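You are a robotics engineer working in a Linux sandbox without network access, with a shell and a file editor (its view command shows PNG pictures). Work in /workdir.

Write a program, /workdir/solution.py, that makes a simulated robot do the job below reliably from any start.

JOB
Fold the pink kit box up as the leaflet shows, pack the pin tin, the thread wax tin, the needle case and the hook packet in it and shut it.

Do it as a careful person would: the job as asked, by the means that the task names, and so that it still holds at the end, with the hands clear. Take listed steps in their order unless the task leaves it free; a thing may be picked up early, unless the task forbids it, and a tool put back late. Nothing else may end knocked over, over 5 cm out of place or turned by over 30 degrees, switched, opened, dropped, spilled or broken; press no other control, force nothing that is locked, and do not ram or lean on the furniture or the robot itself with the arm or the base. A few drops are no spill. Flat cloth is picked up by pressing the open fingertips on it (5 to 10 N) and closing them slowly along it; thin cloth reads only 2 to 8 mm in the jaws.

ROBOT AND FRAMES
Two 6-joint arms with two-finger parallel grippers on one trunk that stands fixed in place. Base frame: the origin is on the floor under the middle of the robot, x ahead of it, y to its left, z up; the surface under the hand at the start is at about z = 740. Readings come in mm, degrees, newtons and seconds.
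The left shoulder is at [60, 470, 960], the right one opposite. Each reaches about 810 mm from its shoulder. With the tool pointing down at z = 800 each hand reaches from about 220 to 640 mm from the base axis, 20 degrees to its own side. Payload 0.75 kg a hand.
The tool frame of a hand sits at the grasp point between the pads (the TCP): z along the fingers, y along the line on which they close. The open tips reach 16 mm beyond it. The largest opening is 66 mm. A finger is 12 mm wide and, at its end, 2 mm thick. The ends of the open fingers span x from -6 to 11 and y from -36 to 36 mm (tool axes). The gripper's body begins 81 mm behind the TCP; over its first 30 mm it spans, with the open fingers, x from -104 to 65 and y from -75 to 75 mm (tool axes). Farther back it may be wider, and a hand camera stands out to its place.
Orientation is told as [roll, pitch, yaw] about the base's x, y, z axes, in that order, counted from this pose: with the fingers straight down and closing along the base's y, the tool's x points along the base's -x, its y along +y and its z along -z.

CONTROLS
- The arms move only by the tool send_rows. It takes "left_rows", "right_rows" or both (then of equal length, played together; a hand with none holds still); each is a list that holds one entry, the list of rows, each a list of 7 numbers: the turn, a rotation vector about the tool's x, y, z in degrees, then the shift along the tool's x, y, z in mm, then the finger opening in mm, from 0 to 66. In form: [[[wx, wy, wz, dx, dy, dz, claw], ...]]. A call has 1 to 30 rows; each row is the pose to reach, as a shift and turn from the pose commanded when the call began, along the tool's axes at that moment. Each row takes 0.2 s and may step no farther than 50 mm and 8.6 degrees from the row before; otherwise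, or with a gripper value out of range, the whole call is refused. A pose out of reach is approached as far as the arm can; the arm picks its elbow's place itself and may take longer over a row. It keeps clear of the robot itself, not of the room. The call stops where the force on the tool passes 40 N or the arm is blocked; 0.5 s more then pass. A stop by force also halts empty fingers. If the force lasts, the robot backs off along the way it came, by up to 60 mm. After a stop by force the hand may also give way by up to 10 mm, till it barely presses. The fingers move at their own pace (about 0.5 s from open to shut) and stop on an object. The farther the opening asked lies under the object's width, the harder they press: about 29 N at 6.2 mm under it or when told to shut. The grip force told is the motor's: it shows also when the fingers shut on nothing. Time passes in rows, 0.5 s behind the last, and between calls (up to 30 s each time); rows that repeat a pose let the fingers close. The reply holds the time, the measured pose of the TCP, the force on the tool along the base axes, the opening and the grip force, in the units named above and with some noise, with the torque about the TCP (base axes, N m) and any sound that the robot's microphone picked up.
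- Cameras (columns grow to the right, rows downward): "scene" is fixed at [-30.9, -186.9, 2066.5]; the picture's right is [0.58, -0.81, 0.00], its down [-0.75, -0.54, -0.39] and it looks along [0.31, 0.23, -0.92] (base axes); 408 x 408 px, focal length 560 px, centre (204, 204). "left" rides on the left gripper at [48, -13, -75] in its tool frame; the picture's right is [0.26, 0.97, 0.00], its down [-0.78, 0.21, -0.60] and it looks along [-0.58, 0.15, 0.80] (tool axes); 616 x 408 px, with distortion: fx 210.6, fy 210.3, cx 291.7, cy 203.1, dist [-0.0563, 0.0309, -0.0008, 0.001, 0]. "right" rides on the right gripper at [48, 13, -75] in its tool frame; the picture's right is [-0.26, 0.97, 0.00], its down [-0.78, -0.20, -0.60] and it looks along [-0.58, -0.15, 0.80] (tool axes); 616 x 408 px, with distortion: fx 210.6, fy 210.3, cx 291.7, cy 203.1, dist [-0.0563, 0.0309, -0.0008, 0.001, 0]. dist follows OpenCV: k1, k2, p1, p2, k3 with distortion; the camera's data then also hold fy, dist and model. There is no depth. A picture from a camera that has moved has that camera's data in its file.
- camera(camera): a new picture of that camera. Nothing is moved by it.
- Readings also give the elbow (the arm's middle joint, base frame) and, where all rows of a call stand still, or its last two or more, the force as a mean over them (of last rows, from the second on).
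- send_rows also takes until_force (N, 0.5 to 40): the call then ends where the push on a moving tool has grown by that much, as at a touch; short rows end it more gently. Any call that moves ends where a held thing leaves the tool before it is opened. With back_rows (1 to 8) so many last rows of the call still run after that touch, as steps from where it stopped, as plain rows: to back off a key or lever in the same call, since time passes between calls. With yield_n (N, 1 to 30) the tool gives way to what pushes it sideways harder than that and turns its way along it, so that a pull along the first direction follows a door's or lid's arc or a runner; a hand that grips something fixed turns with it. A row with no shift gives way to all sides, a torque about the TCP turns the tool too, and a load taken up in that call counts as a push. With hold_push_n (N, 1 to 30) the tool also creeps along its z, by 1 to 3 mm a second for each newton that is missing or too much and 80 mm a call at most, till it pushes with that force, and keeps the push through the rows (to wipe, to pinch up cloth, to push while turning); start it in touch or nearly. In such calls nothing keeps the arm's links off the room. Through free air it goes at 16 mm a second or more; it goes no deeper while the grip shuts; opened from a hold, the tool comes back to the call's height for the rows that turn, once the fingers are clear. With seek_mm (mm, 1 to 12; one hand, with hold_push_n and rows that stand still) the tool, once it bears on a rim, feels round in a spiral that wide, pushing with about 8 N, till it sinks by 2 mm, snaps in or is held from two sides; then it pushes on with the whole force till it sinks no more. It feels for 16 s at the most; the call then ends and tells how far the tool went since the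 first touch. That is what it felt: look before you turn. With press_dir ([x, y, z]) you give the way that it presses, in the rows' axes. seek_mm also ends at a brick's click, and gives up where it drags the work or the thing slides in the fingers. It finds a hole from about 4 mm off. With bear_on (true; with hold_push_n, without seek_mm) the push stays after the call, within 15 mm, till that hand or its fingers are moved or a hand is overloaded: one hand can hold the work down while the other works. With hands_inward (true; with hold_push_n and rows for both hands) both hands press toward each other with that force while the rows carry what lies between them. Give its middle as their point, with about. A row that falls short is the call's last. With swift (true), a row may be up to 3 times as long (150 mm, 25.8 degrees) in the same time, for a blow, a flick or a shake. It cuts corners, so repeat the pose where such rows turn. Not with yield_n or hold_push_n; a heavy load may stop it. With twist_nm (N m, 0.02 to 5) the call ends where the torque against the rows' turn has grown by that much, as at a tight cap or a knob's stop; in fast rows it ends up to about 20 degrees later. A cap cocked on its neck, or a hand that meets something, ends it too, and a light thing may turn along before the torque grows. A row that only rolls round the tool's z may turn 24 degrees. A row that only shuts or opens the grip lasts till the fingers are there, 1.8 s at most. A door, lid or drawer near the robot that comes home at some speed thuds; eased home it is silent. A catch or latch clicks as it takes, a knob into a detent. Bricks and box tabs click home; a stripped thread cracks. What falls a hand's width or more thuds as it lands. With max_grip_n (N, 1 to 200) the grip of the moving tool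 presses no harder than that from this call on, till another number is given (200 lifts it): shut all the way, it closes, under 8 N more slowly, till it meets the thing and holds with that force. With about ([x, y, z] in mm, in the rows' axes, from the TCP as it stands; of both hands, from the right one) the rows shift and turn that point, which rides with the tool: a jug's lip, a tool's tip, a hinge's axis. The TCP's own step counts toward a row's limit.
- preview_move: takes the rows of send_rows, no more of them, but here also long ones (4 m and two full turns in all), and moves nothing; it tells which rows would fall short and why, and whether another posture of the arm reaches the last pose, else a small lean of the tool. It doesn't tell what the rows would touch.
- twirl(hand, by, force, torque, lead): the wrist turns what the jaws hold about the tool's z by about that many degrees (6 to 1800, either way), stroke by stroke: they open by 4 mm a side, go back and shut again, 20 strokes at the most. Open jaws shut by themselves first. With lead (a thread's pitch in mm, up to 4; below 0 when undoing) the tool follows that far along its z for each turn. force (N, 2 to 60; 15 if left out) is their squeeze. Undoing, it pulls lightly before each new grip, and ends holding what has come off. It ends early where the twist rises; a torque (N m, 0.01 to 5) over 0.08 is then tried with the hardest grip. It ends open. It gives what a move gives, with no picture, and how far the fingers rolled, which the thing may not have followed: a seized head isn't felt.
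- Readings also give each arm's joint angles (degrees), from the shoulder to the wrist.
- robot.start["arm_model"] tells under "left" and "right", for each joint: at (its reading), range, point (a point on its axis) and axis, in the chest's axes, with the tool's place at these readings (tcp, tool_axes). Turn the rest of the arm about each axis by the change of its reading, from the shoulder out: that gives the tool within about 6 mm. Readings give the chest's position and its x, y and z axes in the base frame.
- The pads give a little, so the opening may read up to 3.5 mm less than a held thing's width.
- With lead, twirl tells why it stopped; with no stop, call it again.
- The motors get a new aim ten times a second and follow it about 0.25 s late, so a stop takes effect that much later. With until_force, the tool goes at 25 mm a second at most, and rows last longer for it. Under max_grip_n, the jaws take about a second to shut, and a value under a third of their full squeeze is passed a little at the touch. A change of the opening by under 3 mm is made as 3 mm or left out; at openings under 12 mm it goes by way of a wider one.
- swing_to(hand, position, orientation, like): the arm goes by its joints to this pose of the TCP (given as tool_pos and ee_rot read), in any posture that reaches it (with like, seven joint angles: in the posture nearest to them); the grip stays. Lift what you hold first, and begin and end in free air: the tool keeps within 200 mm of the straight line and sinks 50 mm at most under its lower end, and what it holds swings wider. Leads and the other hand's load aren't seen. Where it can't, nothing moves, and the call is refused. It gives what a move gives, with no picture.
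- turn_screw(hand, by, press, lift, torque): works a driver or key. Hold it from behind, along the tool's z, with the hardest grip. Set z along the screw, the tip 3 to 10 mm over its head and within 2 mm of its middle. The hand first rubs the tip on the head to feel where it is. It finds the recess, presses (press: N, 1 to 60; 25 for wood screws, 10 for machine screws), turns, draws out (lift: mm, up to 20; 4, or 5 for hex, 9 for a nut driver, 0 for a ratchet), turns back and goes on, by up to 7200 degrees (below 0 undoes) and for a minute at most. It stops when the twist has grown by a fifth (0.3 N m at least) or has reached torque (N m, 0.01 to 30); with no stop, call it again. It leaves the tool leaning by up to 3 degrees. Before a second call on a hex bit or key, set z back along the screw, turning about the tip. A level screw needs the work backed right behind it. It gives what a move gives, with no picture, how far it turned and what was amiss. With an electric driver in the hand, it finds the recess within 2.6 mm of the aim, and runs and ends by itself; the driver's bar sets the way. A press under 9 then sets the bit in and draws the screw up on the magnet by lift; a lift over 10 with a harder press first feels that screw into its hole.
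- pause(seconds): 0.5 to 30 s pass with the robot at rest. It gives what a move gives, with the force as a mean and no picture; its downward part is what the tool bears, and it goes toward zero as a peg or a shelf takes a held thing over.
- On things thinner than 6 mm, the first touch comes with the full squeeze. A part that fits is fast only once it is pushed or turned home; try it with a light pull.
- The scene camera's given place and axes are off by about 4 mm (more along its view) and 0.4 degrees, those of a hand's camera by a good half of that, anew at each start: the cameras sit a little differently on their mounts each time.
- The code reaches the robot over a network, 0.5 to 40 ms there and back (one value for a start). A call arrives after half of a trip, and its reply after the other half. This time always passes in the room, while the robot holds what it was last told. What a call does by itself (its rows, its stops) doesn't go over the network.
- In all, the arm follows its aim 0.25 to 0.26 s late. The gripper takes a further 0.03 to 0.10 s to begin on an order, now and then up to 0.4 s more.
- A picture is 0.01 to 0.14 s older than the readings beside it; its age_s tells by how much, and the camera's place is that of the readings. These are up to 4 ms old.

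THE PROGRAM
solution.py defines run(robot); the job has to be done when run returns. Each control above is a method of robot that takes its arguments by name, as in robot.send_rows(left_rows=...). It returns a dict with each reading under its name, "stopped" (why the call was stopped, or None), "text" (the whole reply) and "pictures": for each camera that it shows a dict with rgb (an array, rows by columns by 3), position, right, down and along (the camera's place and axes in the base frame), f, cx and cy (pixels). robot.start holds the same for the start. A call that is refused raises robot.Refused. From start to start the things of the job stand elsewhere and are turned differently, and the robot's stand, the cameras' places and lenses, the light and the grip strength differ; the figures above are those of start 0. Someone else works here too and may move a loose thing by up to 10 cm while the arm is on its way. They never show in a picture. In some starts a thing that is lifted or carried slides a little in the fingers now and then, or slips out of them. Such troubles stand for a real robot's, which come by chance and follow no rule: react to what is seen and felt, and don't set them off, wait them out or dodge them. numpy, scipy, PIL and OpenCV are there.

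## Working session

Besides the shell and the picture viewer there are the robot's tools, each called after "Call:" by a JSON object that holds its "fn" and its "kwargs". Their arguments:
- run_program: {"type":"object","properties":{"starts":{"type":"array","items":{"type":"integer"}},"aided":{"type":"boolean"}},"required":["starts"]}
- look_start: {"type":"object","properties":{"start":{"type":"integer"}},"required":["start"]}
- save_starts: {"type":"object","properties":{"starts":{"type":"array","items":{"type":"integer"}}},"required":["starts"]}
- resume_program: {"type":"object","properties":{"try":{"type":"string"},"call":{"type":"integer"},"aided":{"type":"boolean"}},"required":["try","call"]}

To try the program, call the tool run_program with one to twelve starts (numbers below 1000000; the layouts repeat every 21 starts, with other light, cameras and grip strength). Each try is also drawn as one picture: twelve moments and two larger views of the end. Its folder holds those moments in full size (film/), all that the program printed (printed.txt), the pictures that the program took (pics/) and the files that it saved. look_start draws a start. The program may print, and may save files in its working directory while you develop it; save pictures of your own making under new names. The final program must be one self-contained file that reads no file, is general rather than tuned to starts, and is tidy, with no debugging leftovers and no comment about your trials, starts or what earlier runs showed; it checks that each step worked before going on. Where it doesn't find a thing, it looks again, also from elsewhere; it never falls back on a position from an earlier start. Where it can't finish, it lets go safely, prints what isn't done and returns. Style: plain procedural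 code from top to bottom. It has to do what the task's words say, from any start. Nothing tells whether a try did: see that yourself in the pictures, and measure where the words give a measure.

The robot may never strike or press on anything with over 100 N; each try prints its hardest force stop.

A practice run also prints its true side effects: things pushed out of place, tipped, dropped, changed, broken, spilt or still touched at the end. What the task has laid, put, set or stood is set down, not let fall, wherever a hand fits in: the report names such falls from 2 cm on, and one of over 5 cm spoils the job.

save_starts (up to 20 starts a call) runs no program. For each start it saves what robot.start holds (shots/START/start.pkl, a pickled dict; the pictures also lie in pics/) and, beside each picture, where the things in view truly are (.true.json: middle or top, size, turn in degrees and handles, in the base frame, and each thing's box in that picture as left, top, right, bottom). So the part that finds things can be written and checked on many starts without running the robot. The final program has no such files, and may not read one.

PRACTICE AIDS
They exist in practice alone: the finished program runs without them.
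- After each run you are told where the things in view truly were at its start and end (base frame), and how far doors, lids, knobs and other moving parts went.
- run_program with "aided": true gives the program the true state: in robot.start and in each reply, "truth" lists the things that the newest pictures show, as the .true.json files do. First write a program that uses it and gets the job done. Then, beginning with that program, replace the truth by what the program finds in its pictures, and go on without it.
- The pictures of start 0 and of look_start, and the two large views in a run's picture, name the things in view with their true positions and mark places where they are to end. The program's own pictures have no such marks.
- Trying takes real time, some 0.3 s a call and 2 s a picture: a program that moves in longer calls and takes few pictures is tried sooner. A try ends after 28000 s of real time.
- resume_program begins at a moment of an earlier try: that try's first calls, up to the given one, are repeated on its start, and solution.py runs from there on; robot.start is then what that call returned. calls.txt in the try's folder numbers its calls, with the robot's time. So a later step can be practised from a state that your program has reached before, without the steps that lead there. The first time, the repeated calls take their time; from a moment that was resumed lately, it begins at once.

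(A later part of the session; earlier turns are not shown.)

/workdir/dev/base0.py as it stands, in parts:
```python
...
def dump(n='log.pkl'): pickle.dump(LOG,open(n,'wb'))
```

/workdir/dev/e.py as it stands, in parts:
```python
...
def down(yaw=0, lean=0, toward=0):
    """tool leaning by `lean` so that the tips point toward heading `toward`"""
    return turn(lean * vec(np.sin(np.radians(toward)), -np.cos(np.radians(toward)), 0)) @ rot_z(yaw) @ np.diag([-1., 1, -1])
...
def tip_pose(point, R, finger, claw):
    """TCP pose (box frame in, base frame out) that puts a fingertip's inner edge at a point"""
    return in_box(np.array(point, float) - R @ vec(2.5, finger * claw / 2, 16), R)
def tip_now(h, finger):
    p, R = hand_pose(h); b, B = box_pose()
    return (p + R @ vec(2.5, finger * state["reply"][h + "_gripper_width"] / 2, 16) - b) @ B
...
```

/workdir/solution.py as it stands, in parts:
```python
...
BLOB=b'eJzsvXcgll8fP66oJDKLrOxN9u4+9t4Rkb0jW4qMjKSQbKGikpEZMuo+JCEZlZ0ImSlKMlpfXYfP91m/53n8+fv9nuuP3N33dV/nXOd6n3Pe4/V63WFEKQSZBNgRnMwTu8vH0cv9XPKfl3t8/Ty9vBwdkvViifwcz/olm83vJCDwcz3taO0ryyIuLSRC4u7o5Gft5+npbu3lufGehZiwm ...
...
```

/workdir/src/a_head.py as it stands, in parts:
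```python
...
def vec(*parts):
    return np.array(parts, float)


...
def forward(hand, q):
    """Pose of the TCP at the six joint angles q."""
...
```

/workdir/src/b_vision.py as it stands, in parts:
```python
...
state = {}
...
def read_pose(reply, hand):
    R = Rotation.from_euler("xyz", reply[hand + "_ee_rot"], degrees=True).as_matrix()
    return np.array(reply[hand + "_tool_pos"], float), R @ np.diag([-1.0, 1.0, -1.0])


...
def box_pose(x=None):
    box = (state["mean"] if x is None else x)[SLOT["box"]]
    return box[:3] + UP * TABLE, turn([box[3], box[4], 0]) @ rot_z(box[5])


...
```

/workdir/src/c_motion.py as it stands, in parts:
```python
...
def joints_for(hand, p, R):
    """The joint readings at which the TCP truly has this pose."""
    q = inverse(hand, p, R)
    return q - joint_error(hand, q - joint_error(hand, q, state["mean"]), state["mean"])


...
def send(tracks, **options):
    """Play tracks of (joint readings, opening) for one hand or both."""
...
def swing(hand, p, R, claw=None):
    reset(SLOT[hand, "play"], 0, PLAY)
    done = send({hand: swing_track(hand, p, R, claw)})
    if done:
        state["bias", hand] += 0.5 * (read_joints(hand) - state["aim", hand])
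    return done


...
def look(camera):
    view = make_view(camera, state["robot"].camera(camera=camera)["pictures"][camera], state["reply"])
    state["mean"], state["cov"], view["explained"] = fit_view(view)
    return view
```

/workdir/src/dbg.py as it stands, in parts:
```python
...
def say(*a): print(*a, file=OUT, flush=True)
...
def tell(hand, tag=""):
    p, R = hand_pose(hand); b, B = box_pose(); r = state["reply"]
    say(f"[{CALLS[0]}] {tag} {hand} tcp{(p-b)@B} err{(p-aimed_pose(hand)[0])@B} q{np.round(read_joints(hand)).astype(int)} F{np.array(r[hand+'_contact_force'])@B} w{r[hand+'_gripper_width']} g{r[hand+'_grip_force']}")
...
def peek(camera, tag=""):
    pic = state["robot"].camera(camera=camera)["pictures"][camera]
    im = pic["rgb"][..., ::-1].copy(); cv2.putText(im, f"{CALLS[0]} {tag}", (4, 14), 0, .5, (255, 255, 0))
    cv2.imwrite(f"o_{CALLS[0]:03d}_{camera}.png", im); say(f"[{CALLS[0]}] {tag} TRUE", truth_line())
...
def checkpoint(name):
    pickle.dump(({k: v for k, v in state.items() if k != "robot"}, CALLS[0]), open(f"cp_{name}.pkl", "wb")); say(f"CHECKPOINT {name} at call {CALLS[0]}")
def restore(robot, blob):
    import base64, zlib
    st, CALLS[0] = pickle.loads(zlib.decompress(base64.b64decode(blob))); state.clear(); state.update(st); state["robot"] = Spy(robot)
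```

```bash
cd /workdir; cat src/b_vision.py; cat src/c_motion.py
```

```text
# ---------------------------------------------------------------- pictures

def camera_given(picture):
    axes = np.stack([picture["right"], picture["down"], picture["along"]], 1)
    return np.array(picture["position"], float), Rotation.from_matrix(axes).as_matrix()


def lens(picture):
    K = np.array([[picture["f"], 0, picture["cx"] - 0.5], [0, picture.get("fy", picture["f"]), picture["cy"] - 0.5],
                  [0, 0, 1]])
    return K, np.array(picture.get("dist", np.zeros(5)), float)


def undistort(picture, pixels):
    """Pixels as points of the ideal image plane, one unit before the camera."""
    if len(pixels) == 0:
        return np.zeros((0, 2))
    pixels = np.array(pixels, float).reshape(-1, 1, 2)
    return cv2.undistortPointsIter(pixels, *lens(picture), None, None, (3, 15, 1e-4)).reshape(-1, 2)


def colours(picture):
    """The smoothed picture and its log ratios red/green and blue/green, balanced on the cutting mat."""
    image = cv2.GaussianBlur(picture["rgb"].astype(np.float32), (0, 0), 0.9) + 2
    red, blue = np.log(image[..., 0] / image[..., 1]), np.log(image[..., 2] / image[..., 1])
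    mat = (red < -0.25) & (red > -0.65) & (blue < -0.1) & (blue > -0.45) & (image[..., 1] > 50)
    if mat.sum() > 1500:
        red, blue = red - np.median(red[mat]) - 0.44, blue - np.median(blue[mat]) - 0.23
    return image, red, blue


def card_and_mat(image, red, blue):
    card = (red > 0.14) & (red < 0.6) & (blue > -0.12) & (blue < 0.13) & (image[..., 0] > 70)
    return card, (red < -0.17) & (blue < -0.08) & (image[..., 1] > 35)


def card_edges(picture):
    """Edge points of the card against the mat, with their outward normals, on the ideal image plane."""
    image, red, blue = colours(picture)
    card, mat = card_and_mat(image, red, blue)
    gx, gy = (cv2.Sobel(image[..., 0], cv2.CV_32F, *d) / 8 for d in ((1, 0), (0, 1)))
    strength = np.hypot(gx, gy)
    rows, cols = (i + 4 for i in np.nonzero(strength[4:-4, 4:-4] > 5))
    pixels, peak = np.stack([cols, rows], 1).astype(float), strength[rows, cols]
    normals = -np.stack([gx[rows, cols], gy[rows, cols]], 1) / peak[:, None]

    def beside(layer, step, order=0):
        return map_coordinates(layer, (pixels + step * normals).T[::-1], order=order, mode="nearest")

    before, after = beside(strength, -1, 1), beside(strength, 1, 1)
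    keep = (peak > before) & (peak >= after) & beside(card, -2.5) & beside(mat, 2.5)
    shift = 0.5 * (before - after) / np.minimum(before - 2 * peak + after, -1e-6)
    pixels, normals = (pixels + shift[:, None] * normals)[keep], normals[keep]
    points = undistort(picture, pixels)
    along = undistort(picture, pixels + normals[:, ::-1] * [-1, 1]) - points
    return points, along[:, ::-1] * [1, -1] / np.linalg.norm(along, axis=1, keepdims=True)


# ---------------------------------------------------------------- the estimate
# One Gaussian estimate holds the box's pose, its crease angles, and the errors of the arms and cameras.

def state_slots():
    sizes = {"box": 6, "creases": len(NAMES), "scene": 6}
    for hand in HANDS:
        sizes.update({(hand, "offset"): 6, (hand, "play"): 6, (hand, "mount"): 6, (hand, "sag"): 2})
    ends = np.cumsum(list(sizes.values()))
    return {name: np.arange(end - n, end) for (name, n), end in zip(sizes.items(), ends)}, ends[-1]


SLOT, STATE_SIZE = state_slots()
PLAY = vec(0.3, 0.15, 0.2, 0.3, 0.3, 0.35)
state = {}


def begin_estimate(start):
    spread = np.zeros(STATE_SIZE)
    spread[SLOT["box"]] = [30, 30, 0.1, 0.03, 0.03, 8]
    spread[SLOT["creases"]] = 0.1
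    spread[SLOT["scene"]] = [4, 4, 7, 0.4, 0.4, 0.4]
    for hand in HANDS:
        spread[SLOT[hand, "offset"]] = [1.5, 1.5, 1.5, 3, 3, 3]
        spread[SLOT[hand, "play"]] = PLAY
        spread[SLOT[hand, "mount"]] = [2, 2, 3.5, 0.3, 0.3, 0.3]
        spread[SLOT[hand, "sag"]] = 0.7
        p, R = read_pose(start, hand)
        o, C = camera_given(start["pictures"][hand])
        state["mount", hand] = (o - p) @ R, R.T @ C
    state["mean"], state["cov"] = np.zeros(STATE_SIZE), np.diag(spread ** 2)


def read_pose(reply, hand):
    R = Rotation.from_euler("xyz", reply[hand + "_ee_rot"], degrees=True).as_matrix()
    return np.array(reply[hand + "_tool_pos"], float), R @ np.diag([-1.0, 1.0, -1.0])


def reset(slots, mean, spread):
    """Forget what is known of some entries of the estimate."""
    state["cov"][slots, :] = state["cov"][:, slots] = 0
    state["mean"][slots], state["cov"][slots, slots] = mean, np.square(spread)


def loosen(slots, spread):
    state["cov"][slots, slots] += np.square(spread)


def joint_error(hand, q, x):
    """True minus read joint angles."""
    error = x[SLOT[hand, "offset"]] + x[SLOT[hand, "play"]]
    error[1:3] += x[SLOT[hand, "sag"]] * (np.sin(np.radians([q[1] + 11, q[1] + q[2]])) - 0.8)
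    return error


def true_from_read(hand, p, R, x=None):
    q = inverse(hand, p, R)
    return forward(hand, q + joint_error(hand, q, state["mean"] if x is None else x))


def box_pose(x=None):
    box = (state["mean"] if x is None else x)[SLOT["box"]]
    return box[:3] + UP * TABLE, turn([box[3], box[4], 0]) @ rot_z(box[5])


def angle(name):
    return state["mean"][SLOT["creases"][INDEX[name]]]


def camera_pose(view, x=None):
    """Where the camera of a view truly was."""
    x = state["mean"] if x is None else x
    if view["camera"] == "scene":
        (o, C), error = camera_given(view["picture"]), x[SLOT["scene"]]
        return o + error[:3], turn(error[3:]) @ C
    hand = view["camera"]
    (p, R), (o, C), error = true_from_read(hand, *view["read"], x), state["mount", hand], x[SLOT[hand, "mount"]]
    return p + R @ (o + error[:3]), R @ turn(error[3:]) @ C


def camera_in_box(view, x):
    (o, C), (b, B) = camera_pose(view, x), box_pose(x)
    return (o - b) @ B, B.T @ C


def camera_jacobian(view, x):
    """How the camera's place and axes in the box frame change with the estimate."""
    camera = view["camera"]
    own = [SLOT["scene"]] if camera == "scene" else [SLOT[camera, part] for part in ("offset", "mount", "sag")]
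    o, C = camera_in_box(view, x)
    J = np.zeros((6, STATE_SIZE))
    for i in np.concatenate([SLOT["box"], *own]):
        o1, C1 = camera_in_box(view, x + 0.01 * (np.arange(STATE_SIZE) == i))
        W = C1 @ C.T
        J[:, i] = np.r_[o1 - o, W[2, 1], W[0, 2], W[1, 0]] / 0.01
    if camera != "scene":
        J[:, SLOT[camera, "play"]] = J[:, SLOT[camera, "offset"]]
    return J


def model_outline(frames, o, C, f):
    """The box's outline as a camera sees it: panels, points in the box frame, image points and outward normals."""
    R, t = frames[0][EDGE_PANEL], frames[1][EDGE_PANEL]
    eye = np.einsum("nij,ni->nj", R, o - t) - EDGE_POINT
    rim_seen = eye[:, 0] * EDGE_TANGENT[:, 1] - eye[:, 1] * EDGE_TANGENT[:, 0] > 0
    flat = EDGE_POINT + np.outer(np.sign(eye[:, 2]) * np.where(rim_seen, -1, 1), UP * CARD / 2)
    points = np.einsum("nij,nj->ni", R, flat) + t
    seen, tangent = (points - o) @ C, np.einsum("nij,nj->ni", R, EDGE_TANGENT) @ C
    image = seen[:, :2] / np.maximum(seen[:, 2:], 1)
    along = tangent[:, :2] - image * tangent[:, 2:]
    normals = along[:, ::-1] * [-1, 1] * np.sign(eye[:, 2:]) / (np.linalg.norm(along, axis=1, keepdims=True) + 1e-9)
    k = np.nonzero((seen[:, 2] > 20) & (abs(image) < 2.2).all(1))[0]
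    k = k[np.isinf(cast(frames, o, np.c_[image[k] + normals[k] * 1.5 / f, np.ones(len(k))] @ C.T))]
    return EDGE_PANEL[k], points[k], image[k], normals[k]


def edge_residuals(view, x, reach):
    """Match the view's edges to the model: residuals (pixels), their Jacobian, and which of them matched."""
    (edge, edge_normal), f = view["edges"], view["picture"]["f"]
    frames = panel_frames(x[SLOT["creases"]])
    o, C = camera_in_box(view, x)
    panel, points, image, normals = model_outline(frames, o, C, f)
    if len(panel) == 0 or len(edge) == 0:
        return np.zeros(0), np.zeros((0, STATE_SIZE)), np.zeros(0, bool)
    gap, j = cKDTree(np.c_[image * f, normals * reach]).query(np.c_[edge * f, edge_normal * reach])
    panel, points, image, normals = panel[j], points[j], image[j], normals[j]
    gradient = np.c_[normals, -(normals * image).sum(1)] @ C.T * f / ((points - o) @ C[:, 2:])
    J = np.c_[-gradient, np.cross(gradient, points - o)] @ camera_jacobian(view, x)
    for i in range(1, len(NAMES)):
        _, crease, way, _ = PANELS[NAMES[i]]
        axis, pivot = frames[0][i] @ vec(way[1], -way[0], 0), frames[0][i] @ vec(*crease, 0) + frames[1][i]
        J[:, SLOT["creases"][i]] = np.radians(np.cross(points - pivot, gradient) @ axis) * MOVED_BY[panel, i]
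    return ((image - edge) * normals).sum(1) * f, J, gap < reach


def fit_view(view, x=None, scales=(16, 10, 6, 4, 2.5, 1.5, 1, 1)):
    """The estimate as one view would change it: mean, covariance, and the number of edge points explained."""
    prior, information = state["mean"], np.linalg.inv(state["cov"])
    x = (prior if x is None else x).copy()
    for scale in scales:
        residual, J, matched = edge_residuals(view, x, 3 * scale + 6)
        weight = matched / (1 + (residual / scale) ** 2) ** 2 / (10 * scale ** 2)
        H = information + J.T @ (J * weight[:, None])
        x -= np.linalg.solve(H, J.T @ (weight * residual) + information @ (x - prior))
    return x, np.linalg.inv(H), int((matched & (abs(residual) < 1.5)).sum())


def make_view(camera, picture, reply):
    return {"camera": camera, "picture": picture, "edges": card_edges(picture),
            "read": None if camera == "scene" else read_pose(reply, camera)}


# ---------------------------------------------------------------- moving
# The joints are springs with friction: each is led by its friction's width in the way it is going.
# A pose beyond a surface then presses on it in proportion to the depth.

FRICTION = vec(0.12, 0.88, 0.38, 0.2, 0.27, 0.2)


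def begin(robot):
    state.clear()
    state["robot"], state["reply"] = robot, robot.start
    for hand in HANDS:
        restart_command(hand)
        state["claw", hand] = float(np.clip(robot.start[hand + "_gripper_width"], 0, 66))
    begin_estimate(robot.start)


def read_joints(hand):
    return inverse(hand, *read_pose(state["reply"], hand))


def restart_command(hand):
    state["command", hand] = read_pose(state["reply"], hand)
    state["aim", hand], state["lead", hand], state["bias", hand] = read_joints(hand), np.zeros(6), np.zeros(6)


def hand_pose(hand):
    """Where the TCP truly is."""
    return true_from_read(hand, *read_pose(state["reply"], hand))


def aimed_pose(hand):
    """Where the TCP would truly be if nothing were in its way."""
    return true_from_read(hand, *forward(hand, state["aim", hand]))


def joints_for(hand, p, R):
    """The joint readings at which the TCP truly has this pose."""
    q = inverse(hand, p, R)
    return q - joint_error(hand, q - joint_error(hand, q, state["mean"]), state["mean"])


def between(a, b, step, degrees):
    """Evenly spaced poses from a (left out) to b."""
    swing = rotvec(a[1].T @ b[1])
    n = int(max(1, np.ceil(np.linalg.norm(b[0] - a[0]) / step), np.ceil(np.linalg.norm(swing) / degrees)))
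    return [(a[0] + (b[0] - a[0]) * k / n, a[1] @ turn(swing * k / n)) for k in range(1, n + 1)]


def send(tracks, **options):
    """Play tracks of (joint readings, opening) for one hand or both."""
    count = max(len(track) for track in tracks.values())
    rows = {hand: [(*state["command", hand], None)] for hand in tracks}
    for k in range(count):
        targets = {}
        for hand, track in tracks.items():
            q, claw = track[min(k, len(track) - 1)]
            state["lead", hand] = np.clip(state["lead", hand] + 12 * (q - state["aim", hand]), -FRICTION, FRICTION)
            state["aim", hand], state["claw", hand] = q, claw
            targets[hand] = between(rows[hand][-1], forward(hand, q + state["lead", hand] - state["bias", hand]), 48, 8.4)
        n = max(len(poses) for poses in targets.values())
        for hand, poses in targets.items():
            rows[hand] += [(*pose, state["claw", hand]) for pose in poses + poses[-1:] * (n - len(poses))]
    for first in range(1, len(rows[hand]), 30):
        arguments = {}
        for hand in tracks:
            (p0, R0), part = state["command", hand], rows[hand][first:first + 30]
            arguments[hand + "_rows"] = [[[*map(float, rotvec(R0.T @ R)), *map(float, (p - p0) @ R0), float(claw)]
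                                          for p, R, claw in part]]
            state["command", hand] = part[-1][:2]
        state["reply"] = state["robot"].send_rows(**arguments, **options)
        if state["reply"]["stopped"] or "commanded pose is now" in state["reply"]["text"]:
            for hand in tracks:
                restart_command(hand)
            return False
    return True


def track_through(hand, poses, claw=None, step=25, degrees=5):
    """A track along straight lines through true poses."""
    last, track = aimed_pose(hand), []
    for pose in poses:
        track += [(joints_for(hand, *at), state["claw", hand] if claw is None else claw)
                  for at in between(last, pose, step, degrees)]
        last = pose
    return track


def follow(hand, poses, claw=None, step=25, degrees=5, **options):
    reset(SLOT[hand, "play"], 0, PLAY)
    return send({hand: track_through(hand, poses, claw, step, degrees)}, **options)


def move(hand, p, R, claw=None, step=25, degrees=5, **options):
    return follow(hand, [(p, R)], claw, step, degrees, **options)


def swing_track(hand, p, R, claw=None):
    """A track that is straight in the joints, for free air."""
    q0, q1 = state["aim", hand], joints_for(hand, p, R)
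    poses = [forward(hand, q0 + (q1 - q0) * k / 20) for k in range(21)]
    length = sum(max(np.linalg.norm(b[0] - a[0]) / 35, np.linalg.norm(rotvec(a[1].T @ b[1])) / 7)
                 for a, b in zip(poses, poses[1:]))
    n = int(length) + 1
    return [(q0 + (q1 - q0) * k / n, state["claw", hand] if claw is None else claw) for k in [*range(1, n), n - 0.3, n]]


def swing(hand, p, R, claw=None):
    reset(SLOT[hand, "play"], 0, PLAY)
    done = send({hand: swing_track(hand, p, R, claw)})
    if done:
        state["bias", hand] += 0.5 * (read_joints(hand) - state["aim", hand])
    return done


def set_claw(hand, claw, **options):
    return send({hand: [(state["aim", hand], claw)] * 2}, **options)


def look(camera):
    view = make_view(camera, state["robot"].camera(camera=camera)["pictures"][camera], state["reply"])
    state["mean"], state["cov"], view["explained"] = fit_view(view)
    return view
```

```bash
cd /workdir; cat src/dbg.py; cat dev/common.py; cat dev/mk.py; cat dev/sheet.py; cat dev/lib.py; cat dev/e.py | tail -80
```

```text
import pickle, time, copy, warnings
warnings.simplefilter("ignore")
np.set_printoptions(precision=1, suppress=True, linewidth=200)
OUT = open("dbg.txt", "w")
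def say(*a): print(*a, file=OUT, flush=True)
CALLS = [0]
TRUTH = {}
TN = {"floor": "", "front": " front wall", "rim": " wall top", "inner": " inner wall", "back": " back wall", "lid": " lid", "flap": " lid flap"}
for s_, n_ in ((-1, " left"), (1, " right")):
    TN.update({("side", s_): n_ + " side", ("front ear", s_): n_ + " front ear", ("back ear", s_): n_ + " back ear", ("wing", s_): n_ + " lid wing"})
def short(n): return n if isinstance(n, str) else n[0][0] + n[0].split()[-1][0:2] + "-+"[n[1] > 0]
class Spy:
    def __init__(s, r): s.r = r; s.start = r.start; s.Refused = r.Refused; s.note(r.start)
    def note(s, r):
        if r.get("truth"):
            TRUTH.clear(); TRUTH.update({t["name"]: t for t in r["truth"]})
    def __getattr__(s, n):
        def f(**k):
            CALLS[0] += 1
            r = getattr(s.r, n)(**k); s.note(r)
            extra = [l for l in r["text"].split("\n") if not l.startswith(("time_s", "left_", "right_", "chest", "left joints", "right joints", "taken", "stops so far"))]
            if extra: say("  [%d]" % CALLS[0], " | ".join(extra))
            return r
        return f
def truth_line():
    b = TRUTH.get("pink kit box")
    return (f"{b['centre']} {b['yaw']} t{b['tilt']} " if b else "") + " ".join(f"{short(n)}={TRUTH['pink kit box' + TN[n]]['now']:.0f}" for n in NAMES[1:] if "pink kit box" + TN[n] in TRUTH and abs(TRUTH['pink kit box' + TN[n]]['now']) > .5)
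def est_line():
    return f"{state['mean'][SLOT['box']][[0,1,5]]} " + " ".join(f"{short(n)}={angle(n):.0f}" for n in NAMES[1:] if abs(angle(n)) > .5)
def tell(hand, tag=""):
    p, R = hand_pose(hand); b, B = box_pose(); r = state["reply"]
    say(f"[{CALLS[0]}] {tag} {hand} tcp{(p-b)@B} err{(p-aimed_pose(hand)[0])@B} q{np.round(read_joints(hand)).astype(int)} F{np.array(r[hand+'_contact_force'])@B} w{r[hand+'_gripper_width']} g{r[hand+'_grip_force']}")
def project(view, X):
    o, C = camera_pose(view); Y = (np.atleast_2d(X) - o) @ C
    uv = cv2.projectPoints(Y, np.zeros(3), np.zeros(3), *lens(view["picture"]))[0].reshape(-1, 2)
    uv[(Y[:, 2] < 5) | (abs(Y[:, :2] / Y[:, 2:]).max(1) > 2.2)] = -99
    return uv
def overlay(view, name):
    im = view["picture"]["rgb"][..., ::-1].copy(); b, B = box_pose(); o, C = camera_in_box(view, state["mean"])
    _, pts, _, _ = model_outline(panel_frames(state["mean"][SLOT["creases"]]), o, C, view["picture"]["f"])
    if len(pts):
        for u, v in project(view, pts @ B.T + b):
            if 0 <= u < im.shape[1] - 1 and 0 <= v < im.shape[0] - 1: im[int(round(v)), int(round(u))] = (0, 255, 255)
    cv2.putText(im, name, (4, 14), 0, .5, (255, 255, 0))
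    cv2.imwrite(f"o_{CALLS[0]:03d}_{view['camera']}.png", im)
def peek(camera, tag=""):
    pic = state["robot"].camera(camera=camera)["pictures"][camera]
    im = pic["rgb"][..., ::-1].copy(); cv2.putText(im, f"{CALLS[0]} {tag}", (4, 14), 0, .5, (255, 255, 0))
    cv2.imwrite(f"o_{CALLS[0]:03d}_{camera}.png", im); say(f"[{CALLS[0]}] {tag} TRUE", truth_line())
_look = look
def look(camera, *a, **k):
    v = _look(camera, *a, **k); overlay(v, str(CALLS[0]))
    say(f"[{CALLS[0]}] look {camera} {v['explained']}/{len(v['edges'][0])} EST {est_line()}  TRUE {truth_line()}")
    return v
def checkpoint(name):
    pickle.dump(({k: v for k, v in state.items() if k != "robot"}, CALLS[0]), open(f"cp_{name}.pkl", "wb")); say(f"CHECKPOINT {name} at call {CALLS[0]}")
def restore(robot, blob):
    import base64, zlib
    st, CALLS[0] = pickle.loads(zlib.decompress(base64.b64decode(blob))); state.clear(); state.update(st); state["robot"] = Spy(robot)

def in_box(p, R=None):
    b, B = box_pose()
    return b + B @ np.array(p, float) if R is None else (b + B @ np.array(p, float), B @ R)
def down(yaw=0, lean=0, toward=0):
    """tool leaning by `lean` so that the tips point toward heading `toward`"""
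    return turn(lean * vec(np.sin(np.radians(toward)), -np.cos(np.radians(toward)), 0)) @ rot_z(yaw) @ np.diag([-1., 1, -1])
def calibrate(robot):
    begin(robot); state["robot"] = Spy(robot)
    t = TRUTH["pink kit box"]; state["mean"][SLOT["box"]] = [*t["centre"][:2], 0, 0, 0, t["yaw"]]
    for c in ("scene", "left", "right"):
        v = make_view(c, robot.start["pictures"][c], robot.start); state["mean"], state["cov"], n = fit_view(v); say(c, n, len(v["edges"][0]), est_line())
    for h in HANDS: swing(h, vec(300, 380 * SIDE[h], 980), down())
    for h in HANDS:
        s = SIDE[h]; c = vec(420, 100, 0) if h == "left" else vec(420, -100, 0)
        for d, z, yaw, lean, tw in (((0, 0), 900, 0, 10, 180), ((0, -40 * s), 850, -70 * s, 30, -90 * s), ((40, 0), 840, -120 * s, 12, 180), ((-20, -40*s), 850, 30 * s, 35, -40 * s), ((0, 20*s), 820, -60 * s, 0, 0)):
            p, R = c + vec(*d, z), down(yaw, lean, tw); swing(h, p, R); look(h); tell(h)
        swing(h, vec(300, 380 * s, 980), down())
        for k in ("offset", "mount", "sag"): say(h, k, state["mean"][SLOT[h, k]].round(2).tolist(), np.sqrt(np.diag(state["cov"]))[SLOT[h, k]].round(2).tolist())
    look("scene")

def tip_pose(point, R, finger, claw):
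    """TCP pose (box frame in, base frame out) that puts a fingertip's inner edge at a point"""
    return in_box(np.array(point, float) - R @ vec(2.5, finger * claw / 2, 16), R)
def tip_now(h, finger):
    p, R = hand_pose(h); b, B = box_pose()
    return (p + R @ vec(2.5, finger * state["reply"][h + "_gripper_width"] / 2, 16) - b) @ B
"""usage: mk.py exp.py [checkpoint.pkl]  -> solution.py"""
import sys,glob,base64,zlib,pickle
s=''.join(open(f).read() for f in sorted(glob.glob('src/?_*.py')))+open('src/dbg.py').read()
if len(sys.argv)>2:
    st,n=pickle.load(open(sys.argv[2],'rb'));st['reply']={k:v for k,v in st['reply'].items() if k not in('pictures','truth')}
    s+='BLOB=%r\n'%base64.b64encode(zlib.compress(pickle.dumps((st,n))));print('resume at call',n)
else: s+='BLOB=None\n'
open('solution.py','w').write(s+open(sys.argv[1]).read())
"""usage: sheet.py run [first last] [cols] -> view/a.png"""
import sys,glob,cv2,numpy as np
d=sorted(glob.glob(f'runs/{sys.argv[1]}*'))[-1];a=sys.argv[2:]
fs=sorted(glob.glob(d+'/o_*.png'),key=lambda f:int(f.split('/')[-1].split('_')[1]));num=lambda f:int(f.split('/')[-1].split('_')[1])
if a and ',' in a[0]: fs=[f for f in fs if str(num(f)) in a[0].split(',')];a=[0,0]+a[1:]
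elif a: fs=[f for f in fs if int(a[0])<=num(f)<=int(a[1])]
c=int(a[2]) if len(a)>2 else 3;s=float(a[3]) if len(a)>3 else .8
ims=[cv2.imread(f) for f in fs];ims=[np.pad(i,((0,0),(0,616-i.shape[1]),(0,0))) for i in ims]
while len(ims)%c: ims.append(ims[0]*0)
cv2.imwrite('view/a.png',cv2.resize(np.vstack([np.hstack(ims[i:i+c]) for i in range(0,len(ims),c)]),None,fx=s,fy=s,interpolation=cv2.INTER_AREA if s<1 else cv2.INTER_CUBIC));print(len(fs))
import glob,pickle,sys
exec(''.join(open(f).read() for f in sorted(glob.glob('/workdir/src/?_*.py'))))
np.set_printoptions(precision=2,suppress=True,linewidth=200)
def jac(h,q):
    p,R=forward(h,q);J=np.zeros((6,6))
    for j in range(6):
        p1,R1=forward(h,q+1e-3*(np.arange(6)==j));J[:,j]=np.r_[(p1-p)/1000,np.radians(rotvec(R1@R.T))]/np.radians(1e-3)
    return J
def in_box(p, R=None):
    b, B = box_pose()
    return b + B @ np.array(p, float) if R is None else (b + B @ np.array(p, float), B @ R)
def down(yaw=0, lean=0, toward=0):
    """tool leaning by `lean` so that the tips point toward heading `toward`"""
    return turn(lean * vec(np.sin(np.radians(toward)), -np.cos(np.radians(toward)), 0)) @ rot_z(yaw) @ np.diag([-1., 1, -1])
def calibrate(robot):
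    begin(robot); state["robot"] = Spy(robot)
    t = TRUTH["pink kit box"]; state["mean"][SLOT["box"]] = [*t["centre"][:2], 0, 0, 0, t["yaw"]]
    for c in ("scene", "left", "right"):
        v = make_view(c, robot.start["pictures"][c], robot.start); state["mean"], state["cov"], n = fit_view(v); say(c, n, len(v["edges"][0]), est_line())
    for h in HANDS: swing(h, vec(300, 380 * SIDE[h], 980), down())
    for h in HANDS:
        s = SIDE[h]; c = vec(420, 100, 0) if h == "left" else vec(420, -100, 0)
        for d, z, yaw, lean, tw in (((0, 0), 900, 0, 10, 180), ((0, -40 * s), 850, -70 * s, 30, -90 * s), ((40, 0), 840, -120 * s, 12, 180), ((-20, -40*s), 850, 30 * s, 35, -40 * s), ((0, 20*s), 820, -60 * s, 0, 0)):
            p, R = c + vec(*d, z), down(yaw, lean, tw); swing(h, p, R); look(h); tell(h)
        swing(h, vec(300, 380 * s, 980), down())
        for k in ("offset", "mount", "sag"): say(h, k, state["mean"][SLOT[h, k]].round(2).tolist(), np.sqrt(np.diag(state["cov"]))[SLOT[h, k]].round(2).tolist())
    look("scene")

def tip_pose(point, R, finger, claw):
    """TCP pose (box frame in, base frame out) that puts a fingertip's inner edge at a point"""
    return in_box(np.array(point, float) - R @ vec(2.5, finger * claw / 2, 16), R)
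def tip_now(h, finger):
    p, R = hand_pose(h); b, B = box_pose()
    return (p + R @ vec(2.5, finger * state["reply"][h + "_gripper_width"] / 2, 16) - b) @ B
def run(robot):
    restore(robot, BLOB); D = []
    def rec(h):
        r = state["reply"]; D.append((h, state["command", h], read_pose(r, h), r[h + "_contact_force"], r[h + "_moment"]))
    for h, P, R, c in (("right", vec(520, -310, 740), down(0, 0, 30), 0), ("left", vec(260, 30, 740), down(0, 5, -60), 66)):
        p = P - R @ vec(0, 0, 16)
        swing(h, p + 60 * UP, R, c); move(h, p + 5 * UP, R, step=10); move(h, p - 14 * UP, R, step=3); set_claw(h, c); rec(h); tell(h)
        q0 = state["aim", h].copy()
        for j, a in ((0, 1.5), (3, 2), (4, 1.2), (5, 4), (2, .6), (1, .7)):
            for k in (.5, 1, .5, 0, -.5, -1, -.5, 0):
                send({h: [(q0 + k * a * (np.arange(6) == j), c)] * 4}); rec(h)
        move(h, p + 100 * UP, R)
    pickle.dump(D, open("stiff.pkl", "wb"))
```

View /workdir/start0/pics/000_scene.png

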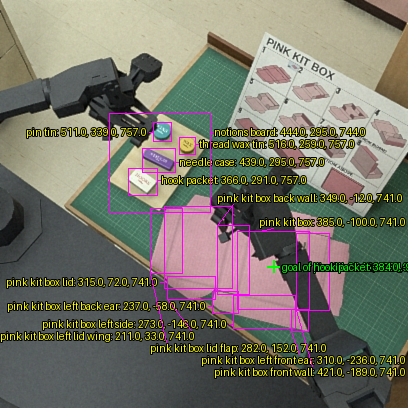

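```bash
cd /workdir; ls view pics runs/008_start9 | head -100; cat runs/008_start9/dbg.txt | cut -c1-260
```

```text
pics:

runs/008_start9:
calls.txt
cp_cal.pkl
cp_edge.pkl
dbg.txt
film
film.png
o_004_left.png
o_006_left.png
o_008_left.png
o_010_left.png
o_012_left.png
o_015_right.png
o_017_right.png
o_019_right.png
o_021_right.png
o_023_right.png
o_025_scene.png
o_030_right.png
o_032_right.png
o_034_right.png
o_039_right.png
o_041_right.png
o_043_right.png
o_045_right.png
o_047_right.png
o_048_scene.png
pics
printed.txt
solution.py

view:
a.png
cal005.pkl
pts.npy
r0.png
s0.png
scenes_a.png
scenes_b.png
scene 528 531 [449.4 -59.4  -0.1] 
left 341 346 [451.6 -65.   -0.1] 
right 614 618 [447.4 -66.5  -0.1] 
[4] look left 676/733 EST [447.4 -67.3  -0.1]   TRUE [448.0, -71.0, 741.0] 0.0 t0 
[4]  left tcp[-27.3 169.9 150.6] err[-0.6  2.2 -7.5] q[44 43 58  5 87 44] F[-12.7  11.7  -1.4] w66.1 g0.0
[6] look left 640/653 EST [446.5 -68.1  -0. ]   TRUE [448.0, -71.0, 741.0] 0.0 t0 
[6]  left tcp[-27.9 132.7 101.2] err[-1.2  1.5 -6.2] q[ 42  35  86  31  43 -48] F[11.  -9.9 -3.6] w66.1 g0.2
[8] look left 833/841 EST [447.2 -68.8  -0. ]   TRUE [448.0, -71.0, 741.0] 0.0 t0 
[8]  left tcp[ 14.5 167.8  99.1] err[ 0.5 -1.5  0.1] q[ 41  56  43   6  89 -79] F[-3.1  2.6  2. ] w66.1 g0.1
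[10] look left 978/1065 EST [447.1 -69.1   0. ]   TRUE [448.0, -71.0, 741.0] 0.0 t0 
[10]  left tcp[-49.4 129.9 107.5] err[-1.2  2.3 -2.7] q[ 54  27 102 -27  18 106] F[ 5.1 -8.3 -5.7] w66.1 g0.0
[12] look left 866/882 EST [446.4 -68.9   0. ]   TRUE [448.0, -71.0, 741.0] 0.0 t0 
[12]  left tcp[-27.6 187.1  82.3] err[-0.  -1.8  1.9] q[ 45  39  78  -2  62 -14] F[-10.8   9.3   0. ] w66.1 g0.0
left offset [-0.86, -0.72, 0.61, 2.0, 0.84, -1.46] [0.4, 0.46, 0.6, 0.19, 0.25, 0.46]
left mount [1.32, -1.08, -1.38, -0.08, 0.0, 0.03] [0.86, 0.72, 1.79, 0.14, 0.14, 0.3]
left sag [0.19, -0.02] [0.43, 0.64]
[15] look right 540/547 EST [442.5 -71.7  -0.3]   TRUE [448.0, -71.0, 741.0] 0.0 t0 
[15]  right tcp[-26.2 -26.2 161.3] err[-2.   0.6 -1.8] q[44 42 57  7 85 44] F[-13.7 -13.2  -2.3] w66.1 g0.0
[17] look right 510/538 EST [441.6 -72.1  -0.4]   TRUE [448.0, -71.0, 741.0] 0.0 t0 
[17]  right tcp[-26.1  12.8 101.9] err[-3.   1.2 -7.6] q[ 42  35  87  33  40 -50] F[10.5 10.4 -3.4] w66.1 g0.1
[19] look right 742/937 EST [440.4 -73.   -0.5]   TRUE [448.0, -71.0, 741.0] 0.0 t0 
[19]  right tcp[ 19.1 -25.9 102.5] err[0.3 0.2 1.6] q[ 41  55  44   8  86 -80] F[-17.9 -14.5  -0.6] w66.1 g0.0
[21] look right 535/567 EST [439.6 -73.1  -0.6]   TRUE [448.0, -71.0, 741.0] 0.0 t0 
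[21]  right tcp[-40.2  13.9 108.3] err[ 0.5  1.3 -1. ] q[ 54  27 102 -25  15 104] F[ 7.6 10.5 -4.7] w66.1 g0.2
[23] look right 700/895 EST [440.  -72.7  -0.6]   TRUE [448.0, -71.0, 741.0] 0.0 t0 
[23]  right tcp[-18.6 -44.5  81.3] err[0.1 1.1 1.3] q[ 45  39  78   0  59 -16] F[-11.1  -9.8   1.7] w66.1 g0.1
right offset [-0.52, -0.1, 0.18, 0.14, 3.77, 0.12] [0.23, 0.48, 0.64, 0.2, 0.29, 0.44]
right mount [-0.73, -0.77, -0.89, -0.14, 0.05, 0.01] [1.03, 0.96, 1.91, 0.17, 0.15, 0.3]
right sag [-0.49, -0.1] [0.56, 0.66]
[25] look scene 570/572 EST [440.2 -72.6  -0.6]   TRUE [448.0, -71.0, 741.0] 0.0 t0 
CHECKPOINT cal at call 25
[26] above left tcp[-1.9 68.6 69.2] err[ 0.7  3.8 -6.1] q[51 45 73  1 33  9] F[-7.4 10.8  3.3] w0.0 g25.3
[27] near left tcp[-2.4 65.7 23.7] err[ 0.2  0.9 -1.6] q[51 51 73  3 28  8] F[-8.5 10.1  3.4] w0.0 g25.7
[28] press left tcp[ 3.3 59.3 22.6] err[ 5.9 -5.5 17.4] q[51 52 73  3 26  7] F[-10.9  10.5  17.6] w0.0 g25.2
finger 1 [[-0.  -1.   0.3]
 [-1.   0.   0. ]
 [-0.  -0.3 -1. ]]
[30] look right 636/744 EST [441.3 -71.6  -0.5]   TRUE [455.0, -78.0, 741.0] 0.0 t0 
[31] near right tcp[-124.   -16.8   33.3] err[0.3 0.7 1.3] q[ 62  34 100 -22  37 -12] F[1.1 2.7 3.7] w66.1 g0.1
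[-151.5  -19.3    9. ]
[32] look right 626/724 EST [441.8 -71.3  -0.4]   TRUE [455.0, -78.0, 741.0] 0.0 t0 
[33] press right tcp[-125.5  -18.5   22.6] err[-1.3 -1.   1.6] q[ 62  35 100 -22  36 -12] F[-4.8 -6.4  8. ] w66.1 g0.1
[-153.3  -21.4   -1.4]
[34] look right 598/726 EST [442.  -71.1  -0.4]   TRUE [455.0, -78.0, 741.0] 0.0 t0 
CHECKPOINT edge at call 34
[35] push -146 right tcp[-121.4  -16.3   21.9] err[-3.2  1.2  0.9] q[ 62  36  99 -21  36 -13] F[-8.5 -9.2  4.4] w66.1 g0.1
[-149.2  -19.2   -2.1]
[36] push -140 right tcp[-114.2  -15.4   21.9] err[-1.9  2.1  0.9] q[ 61  36  98 -21  36 -14] F[ -7.4 -10.3   3.7] w66.1 g0.1
[-142.   -18.1   -2. ]
[37] push -134 right tcp[-113.   -15.4   21.9] err[-6.7  2.1  0.9] q[ 61  36  98 -20  37 -16] F[-12.1 -13.1   6.8] w66.1 g0.1
[-140.9  -18.4   -1.8]
[38] push -128 right tcp[-110.7  -14.9   21.7] err[-10.5   2.6   0.7] q[ 60  37  97 -19  37 -17] F[-16.1 -13.3   9.2] w66.1 g0.5
[-138.8  -18.1   -1.9]
[39]  TRUE [457.0, -78.0, 741.0] 0.0 t0 
[40] lift 2 right tcp[-107.6  -16.4   22.2] err[-7.4  1.1 -3.7] q[ 60  37  97 -19  37 -16] F[-5.4 -3.4 -5.9] w66.1 g0.6
[-135.7  -19.4   -1.4]
[41]  TRUE [460.0, -77.0, 741.0] 1.0 t0 
[42] lift 6 right tcp[-107.4  -16.8   24.2] err[-7.1  0.7 -5.8] q[ 60  36  97 -19  38 -16] F[-3.   1.2 -8.1] w66.1 g0.0
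[-135.4  -19.7    0.6]
[43]  TRUE [460.0, -77.0, 741.0] 1.0 t0 ssi-=2
[44] lift 12 right tcp[-106.9  -17.1   28.8] err[-6.7  0.4 -7.1] q[ 60  36  96 -19  39 -17] F[-3.   0.4 -8.6] w66.1 g0.1
[-135.1  -20.1    5.4]
[45]  TRUE [461.0, -77.0, 742.0] 1.0 t1 back=1 ssi-=6 bea+=1
[46] lift 20 right tcp[-100.7  -16.7   41.1] err[-0.4  0.8 -2.9] q[ 59  35  96 -19  39 -18] F[ 2.8  2.7 -6.6] w66.1 g0.1
[-128.6  -19.4   17.2]
[47]  TRUE [461.0, -77.0, 741.0] 1.0 t0 bea+=1
[48]  TRUE [461.0, -77.0, 741.0] 1.0 t0 bea+=1
```

View /workdir/runs/008_start9/film.png

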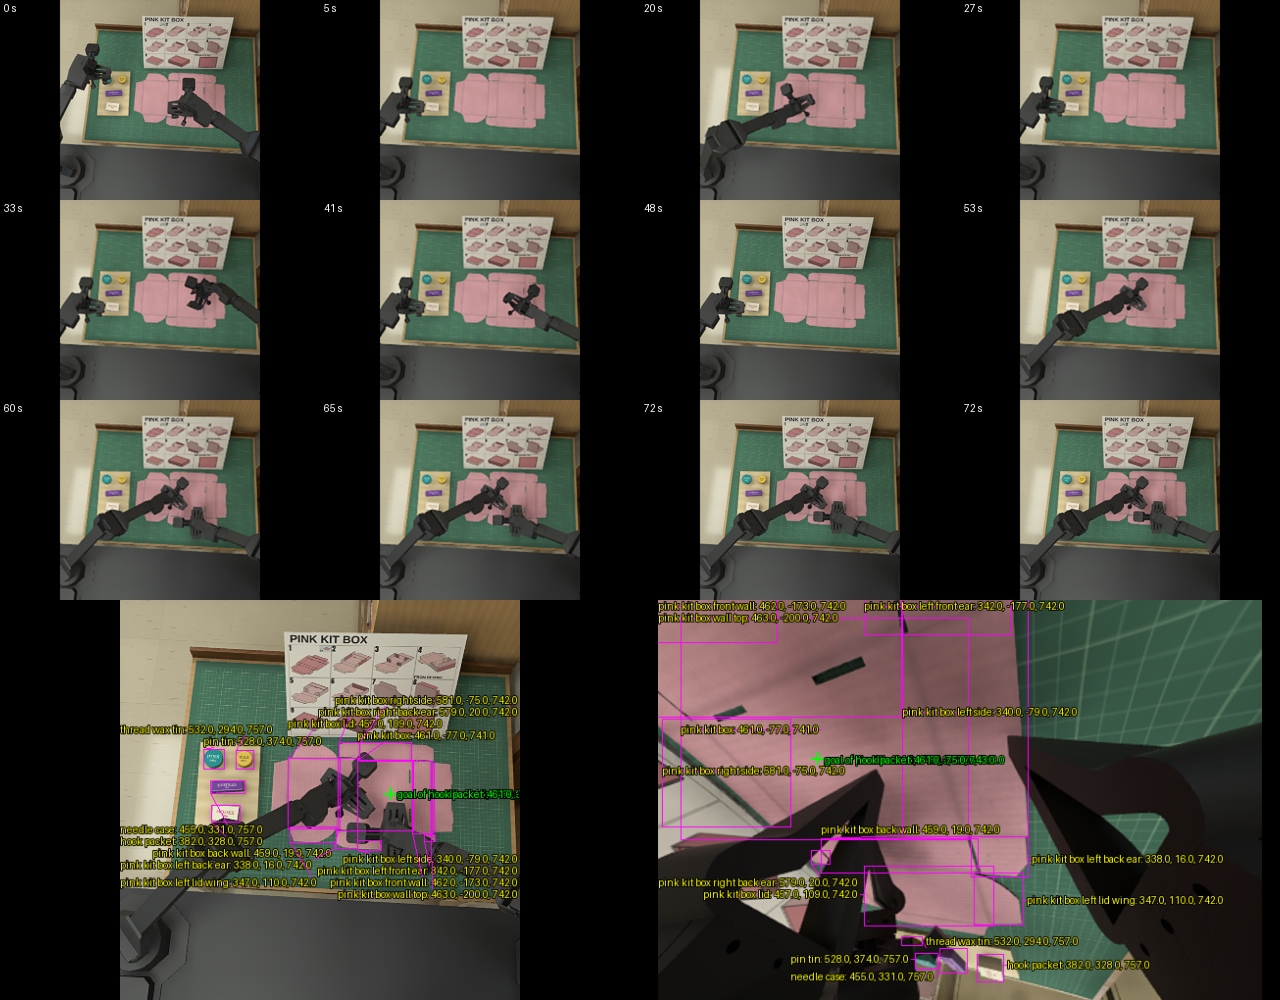

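```bash
cd /workdir; python3 dev/sheet.py 008 30 48 3 0.8; ls runs/008_start9/film; cat runs/008_start9/printed.txt | head; python3 - <<'E'
import json,glob
f=sorted(glob.glob('shots/9/pics/*scene*.true.json'))[0]
for t in json.load(open(f)): print(t)
E
```

```text
9
00_0s.png
01_5s.png
02_20s.png
03_27s.png
04_33s.png
05_41s.png
06_48s.png
07_53s.png
08_60s.png
09_65s.png
10_72s.png
11_72s.png
time_s
things
```

View /workdir/view/a.png

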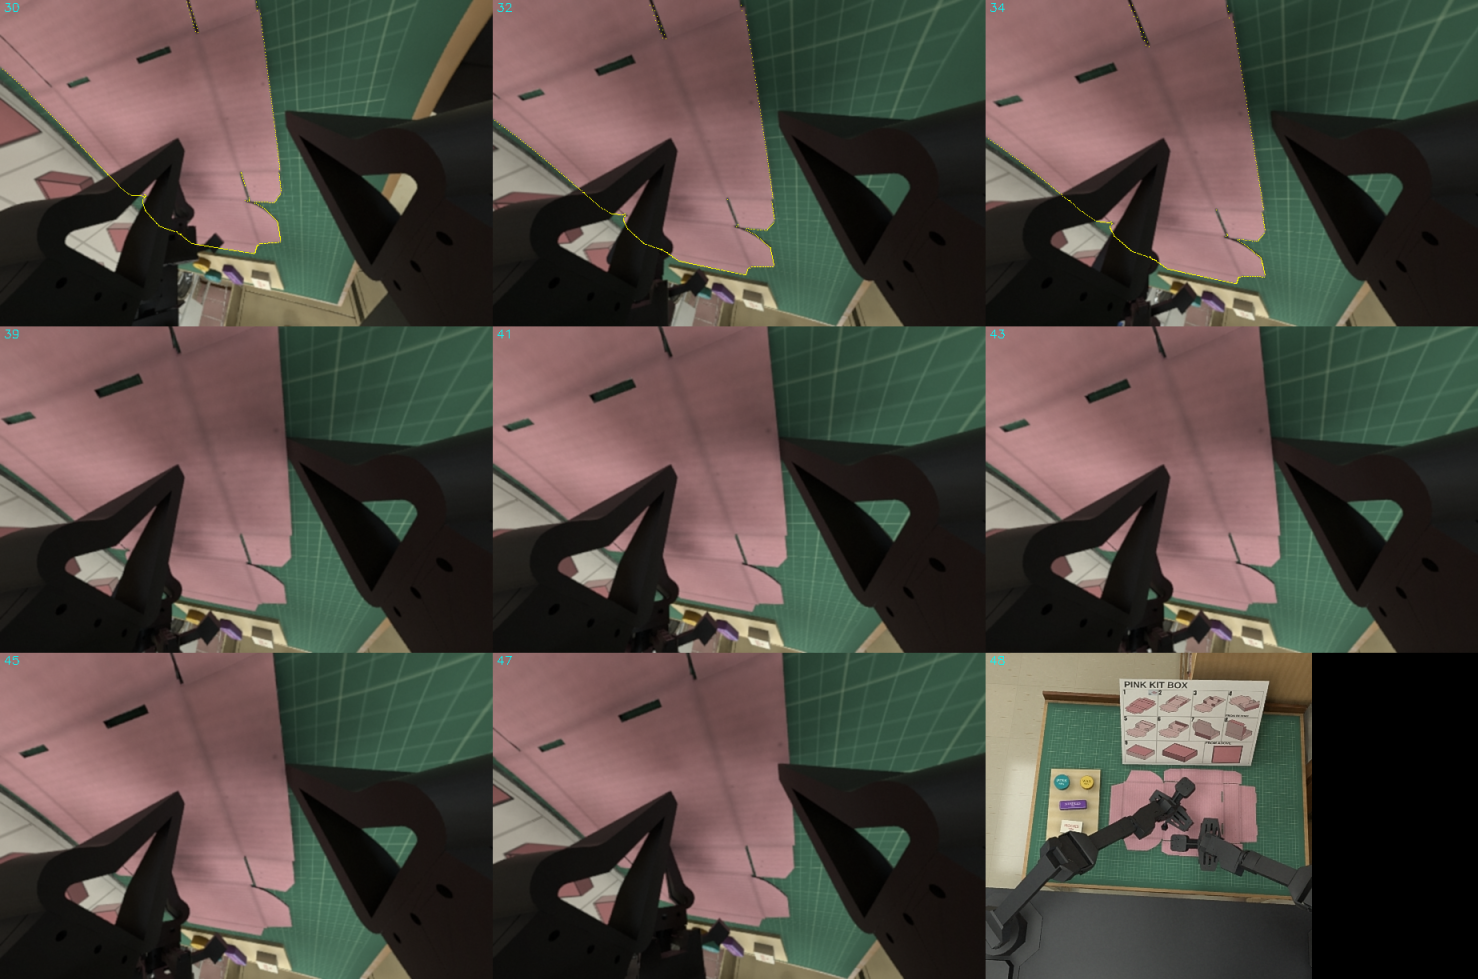

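```bash
cd /workdir; cat >> dev/common.py <<'E'
STIFF = vec(130, 200, 280, 35, 83, 8)
def give(h, q, force, at):
    """joint deflection (deg) under which the arm pushes with `force` at tool point `at`"""
    def pt(q):
        p, R = forward(h, q); return p + R @ at
    J = np.stack([(pt(q + 1e-3 * e) - pt(q)) / np.radians(1e-3) / 1000 for e in np.eye(6)], 1)
    return np.degrees(J.T @ force / STIFF)
def tipq(h, point, R, finger, claw, force=(0, 0, 0)):
    q = joints_for(h, *tip_pose(point, R, finger, claw))
    return q + give(h, q, box_pose()[1] @ np.array(force, float), vec(2.5, finger * claw / 2, 16))
LOG = []
def rec(h):
    r = state["reply"]; LOG.append((h, state["command", h], read_pose(r, h), r[h + "_contact_force"], r[h + "_moment"], r[h + "_joint angles"] if h + "_joint angles" in r else None))
def go(h, q, claw, n=3, hold=0):
    q0 = state["aim", h]
    send({h: [(q0 + (q - q0) * (k + 1) / n, claw) for k in range(n)] + [(q, claw)] * hold}); rec(h)
E
cat dev/common.py > dev/e.py; cat >> dev/e.py <<'E'
def run(robot):
    restore(robot, BLOB)
    RL = down(-60, 28, -60); RR = down(90, 15, 0)
    swing(h := "left", *tip_pose((-55, 55, 60), RL, 0, 0), 0)
    go(h, tipq(h, (-55, 55, 6), RL, 0, 0), 0, 5); tell(h); say(tip_now(h, 0))
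    go(h, tipq(h, (-55, 55, 3), RL, 0, 0, (0, 0, -8)), 0, 4, 2); tell(h); say(tip_now(h, 0))
    go(h, tipq(h, (-55, 55, 3), RL, 0, 0, (-3, 0, -18)), 0, 4, 2); tell(h); say(tip_now(h, 0))
    h = "right"; f = 1 if RR[0, 1] < 0 else -1
    swing(h, *tip_pose((-152, -40, 50), RR, f, 66), 66); look(h)
    go(h, tipq(h, (-152, -40, 6), RR, f, 66), 66, 5); look(h)
    go(h, tipq(h, (-150, -40, -1), RR, f, 66, (0, 0, -3)), 66, 3, 2); tell(h); say(tip_now(h, f))
    go(h, tipq(h, (-144, -40, -1), RR, f, 66, (4, 0, -3)), 66, 3, 2); tell(h); say(tip_now(h, f))
    go(h, tipq(h, (-144, -40, -1), RR, f, 66, (12, 0, -1)), 66, 3, 2); tell(h); say(tip_now(h, f)); peek(h)
    checkpoint("edge")
    for a in (5, 10, 15, 20, 30, 45, 60, 75, 90):
        c, s = np.cos(np.radians(a)), np.sin(np.radians(a))
        go(h, tipq(h, (-96.4 - 48 * c, -40, 48 * s - 1), RR, f, 66, (12 * c + 2 * s, 0, -12 * s * (a < 50) + 2 * c)), 66, 2); tell(h, str(a)); say(tip_now(h, f)); peek(h)
    peek("scene")
    pickle.dump(LOG, open("log.pkl", "wb"))
E
python3 dev/mk.py dev/e.py runs/008_start9/cp_cal.pkl
```

```text
resume at call 25
```

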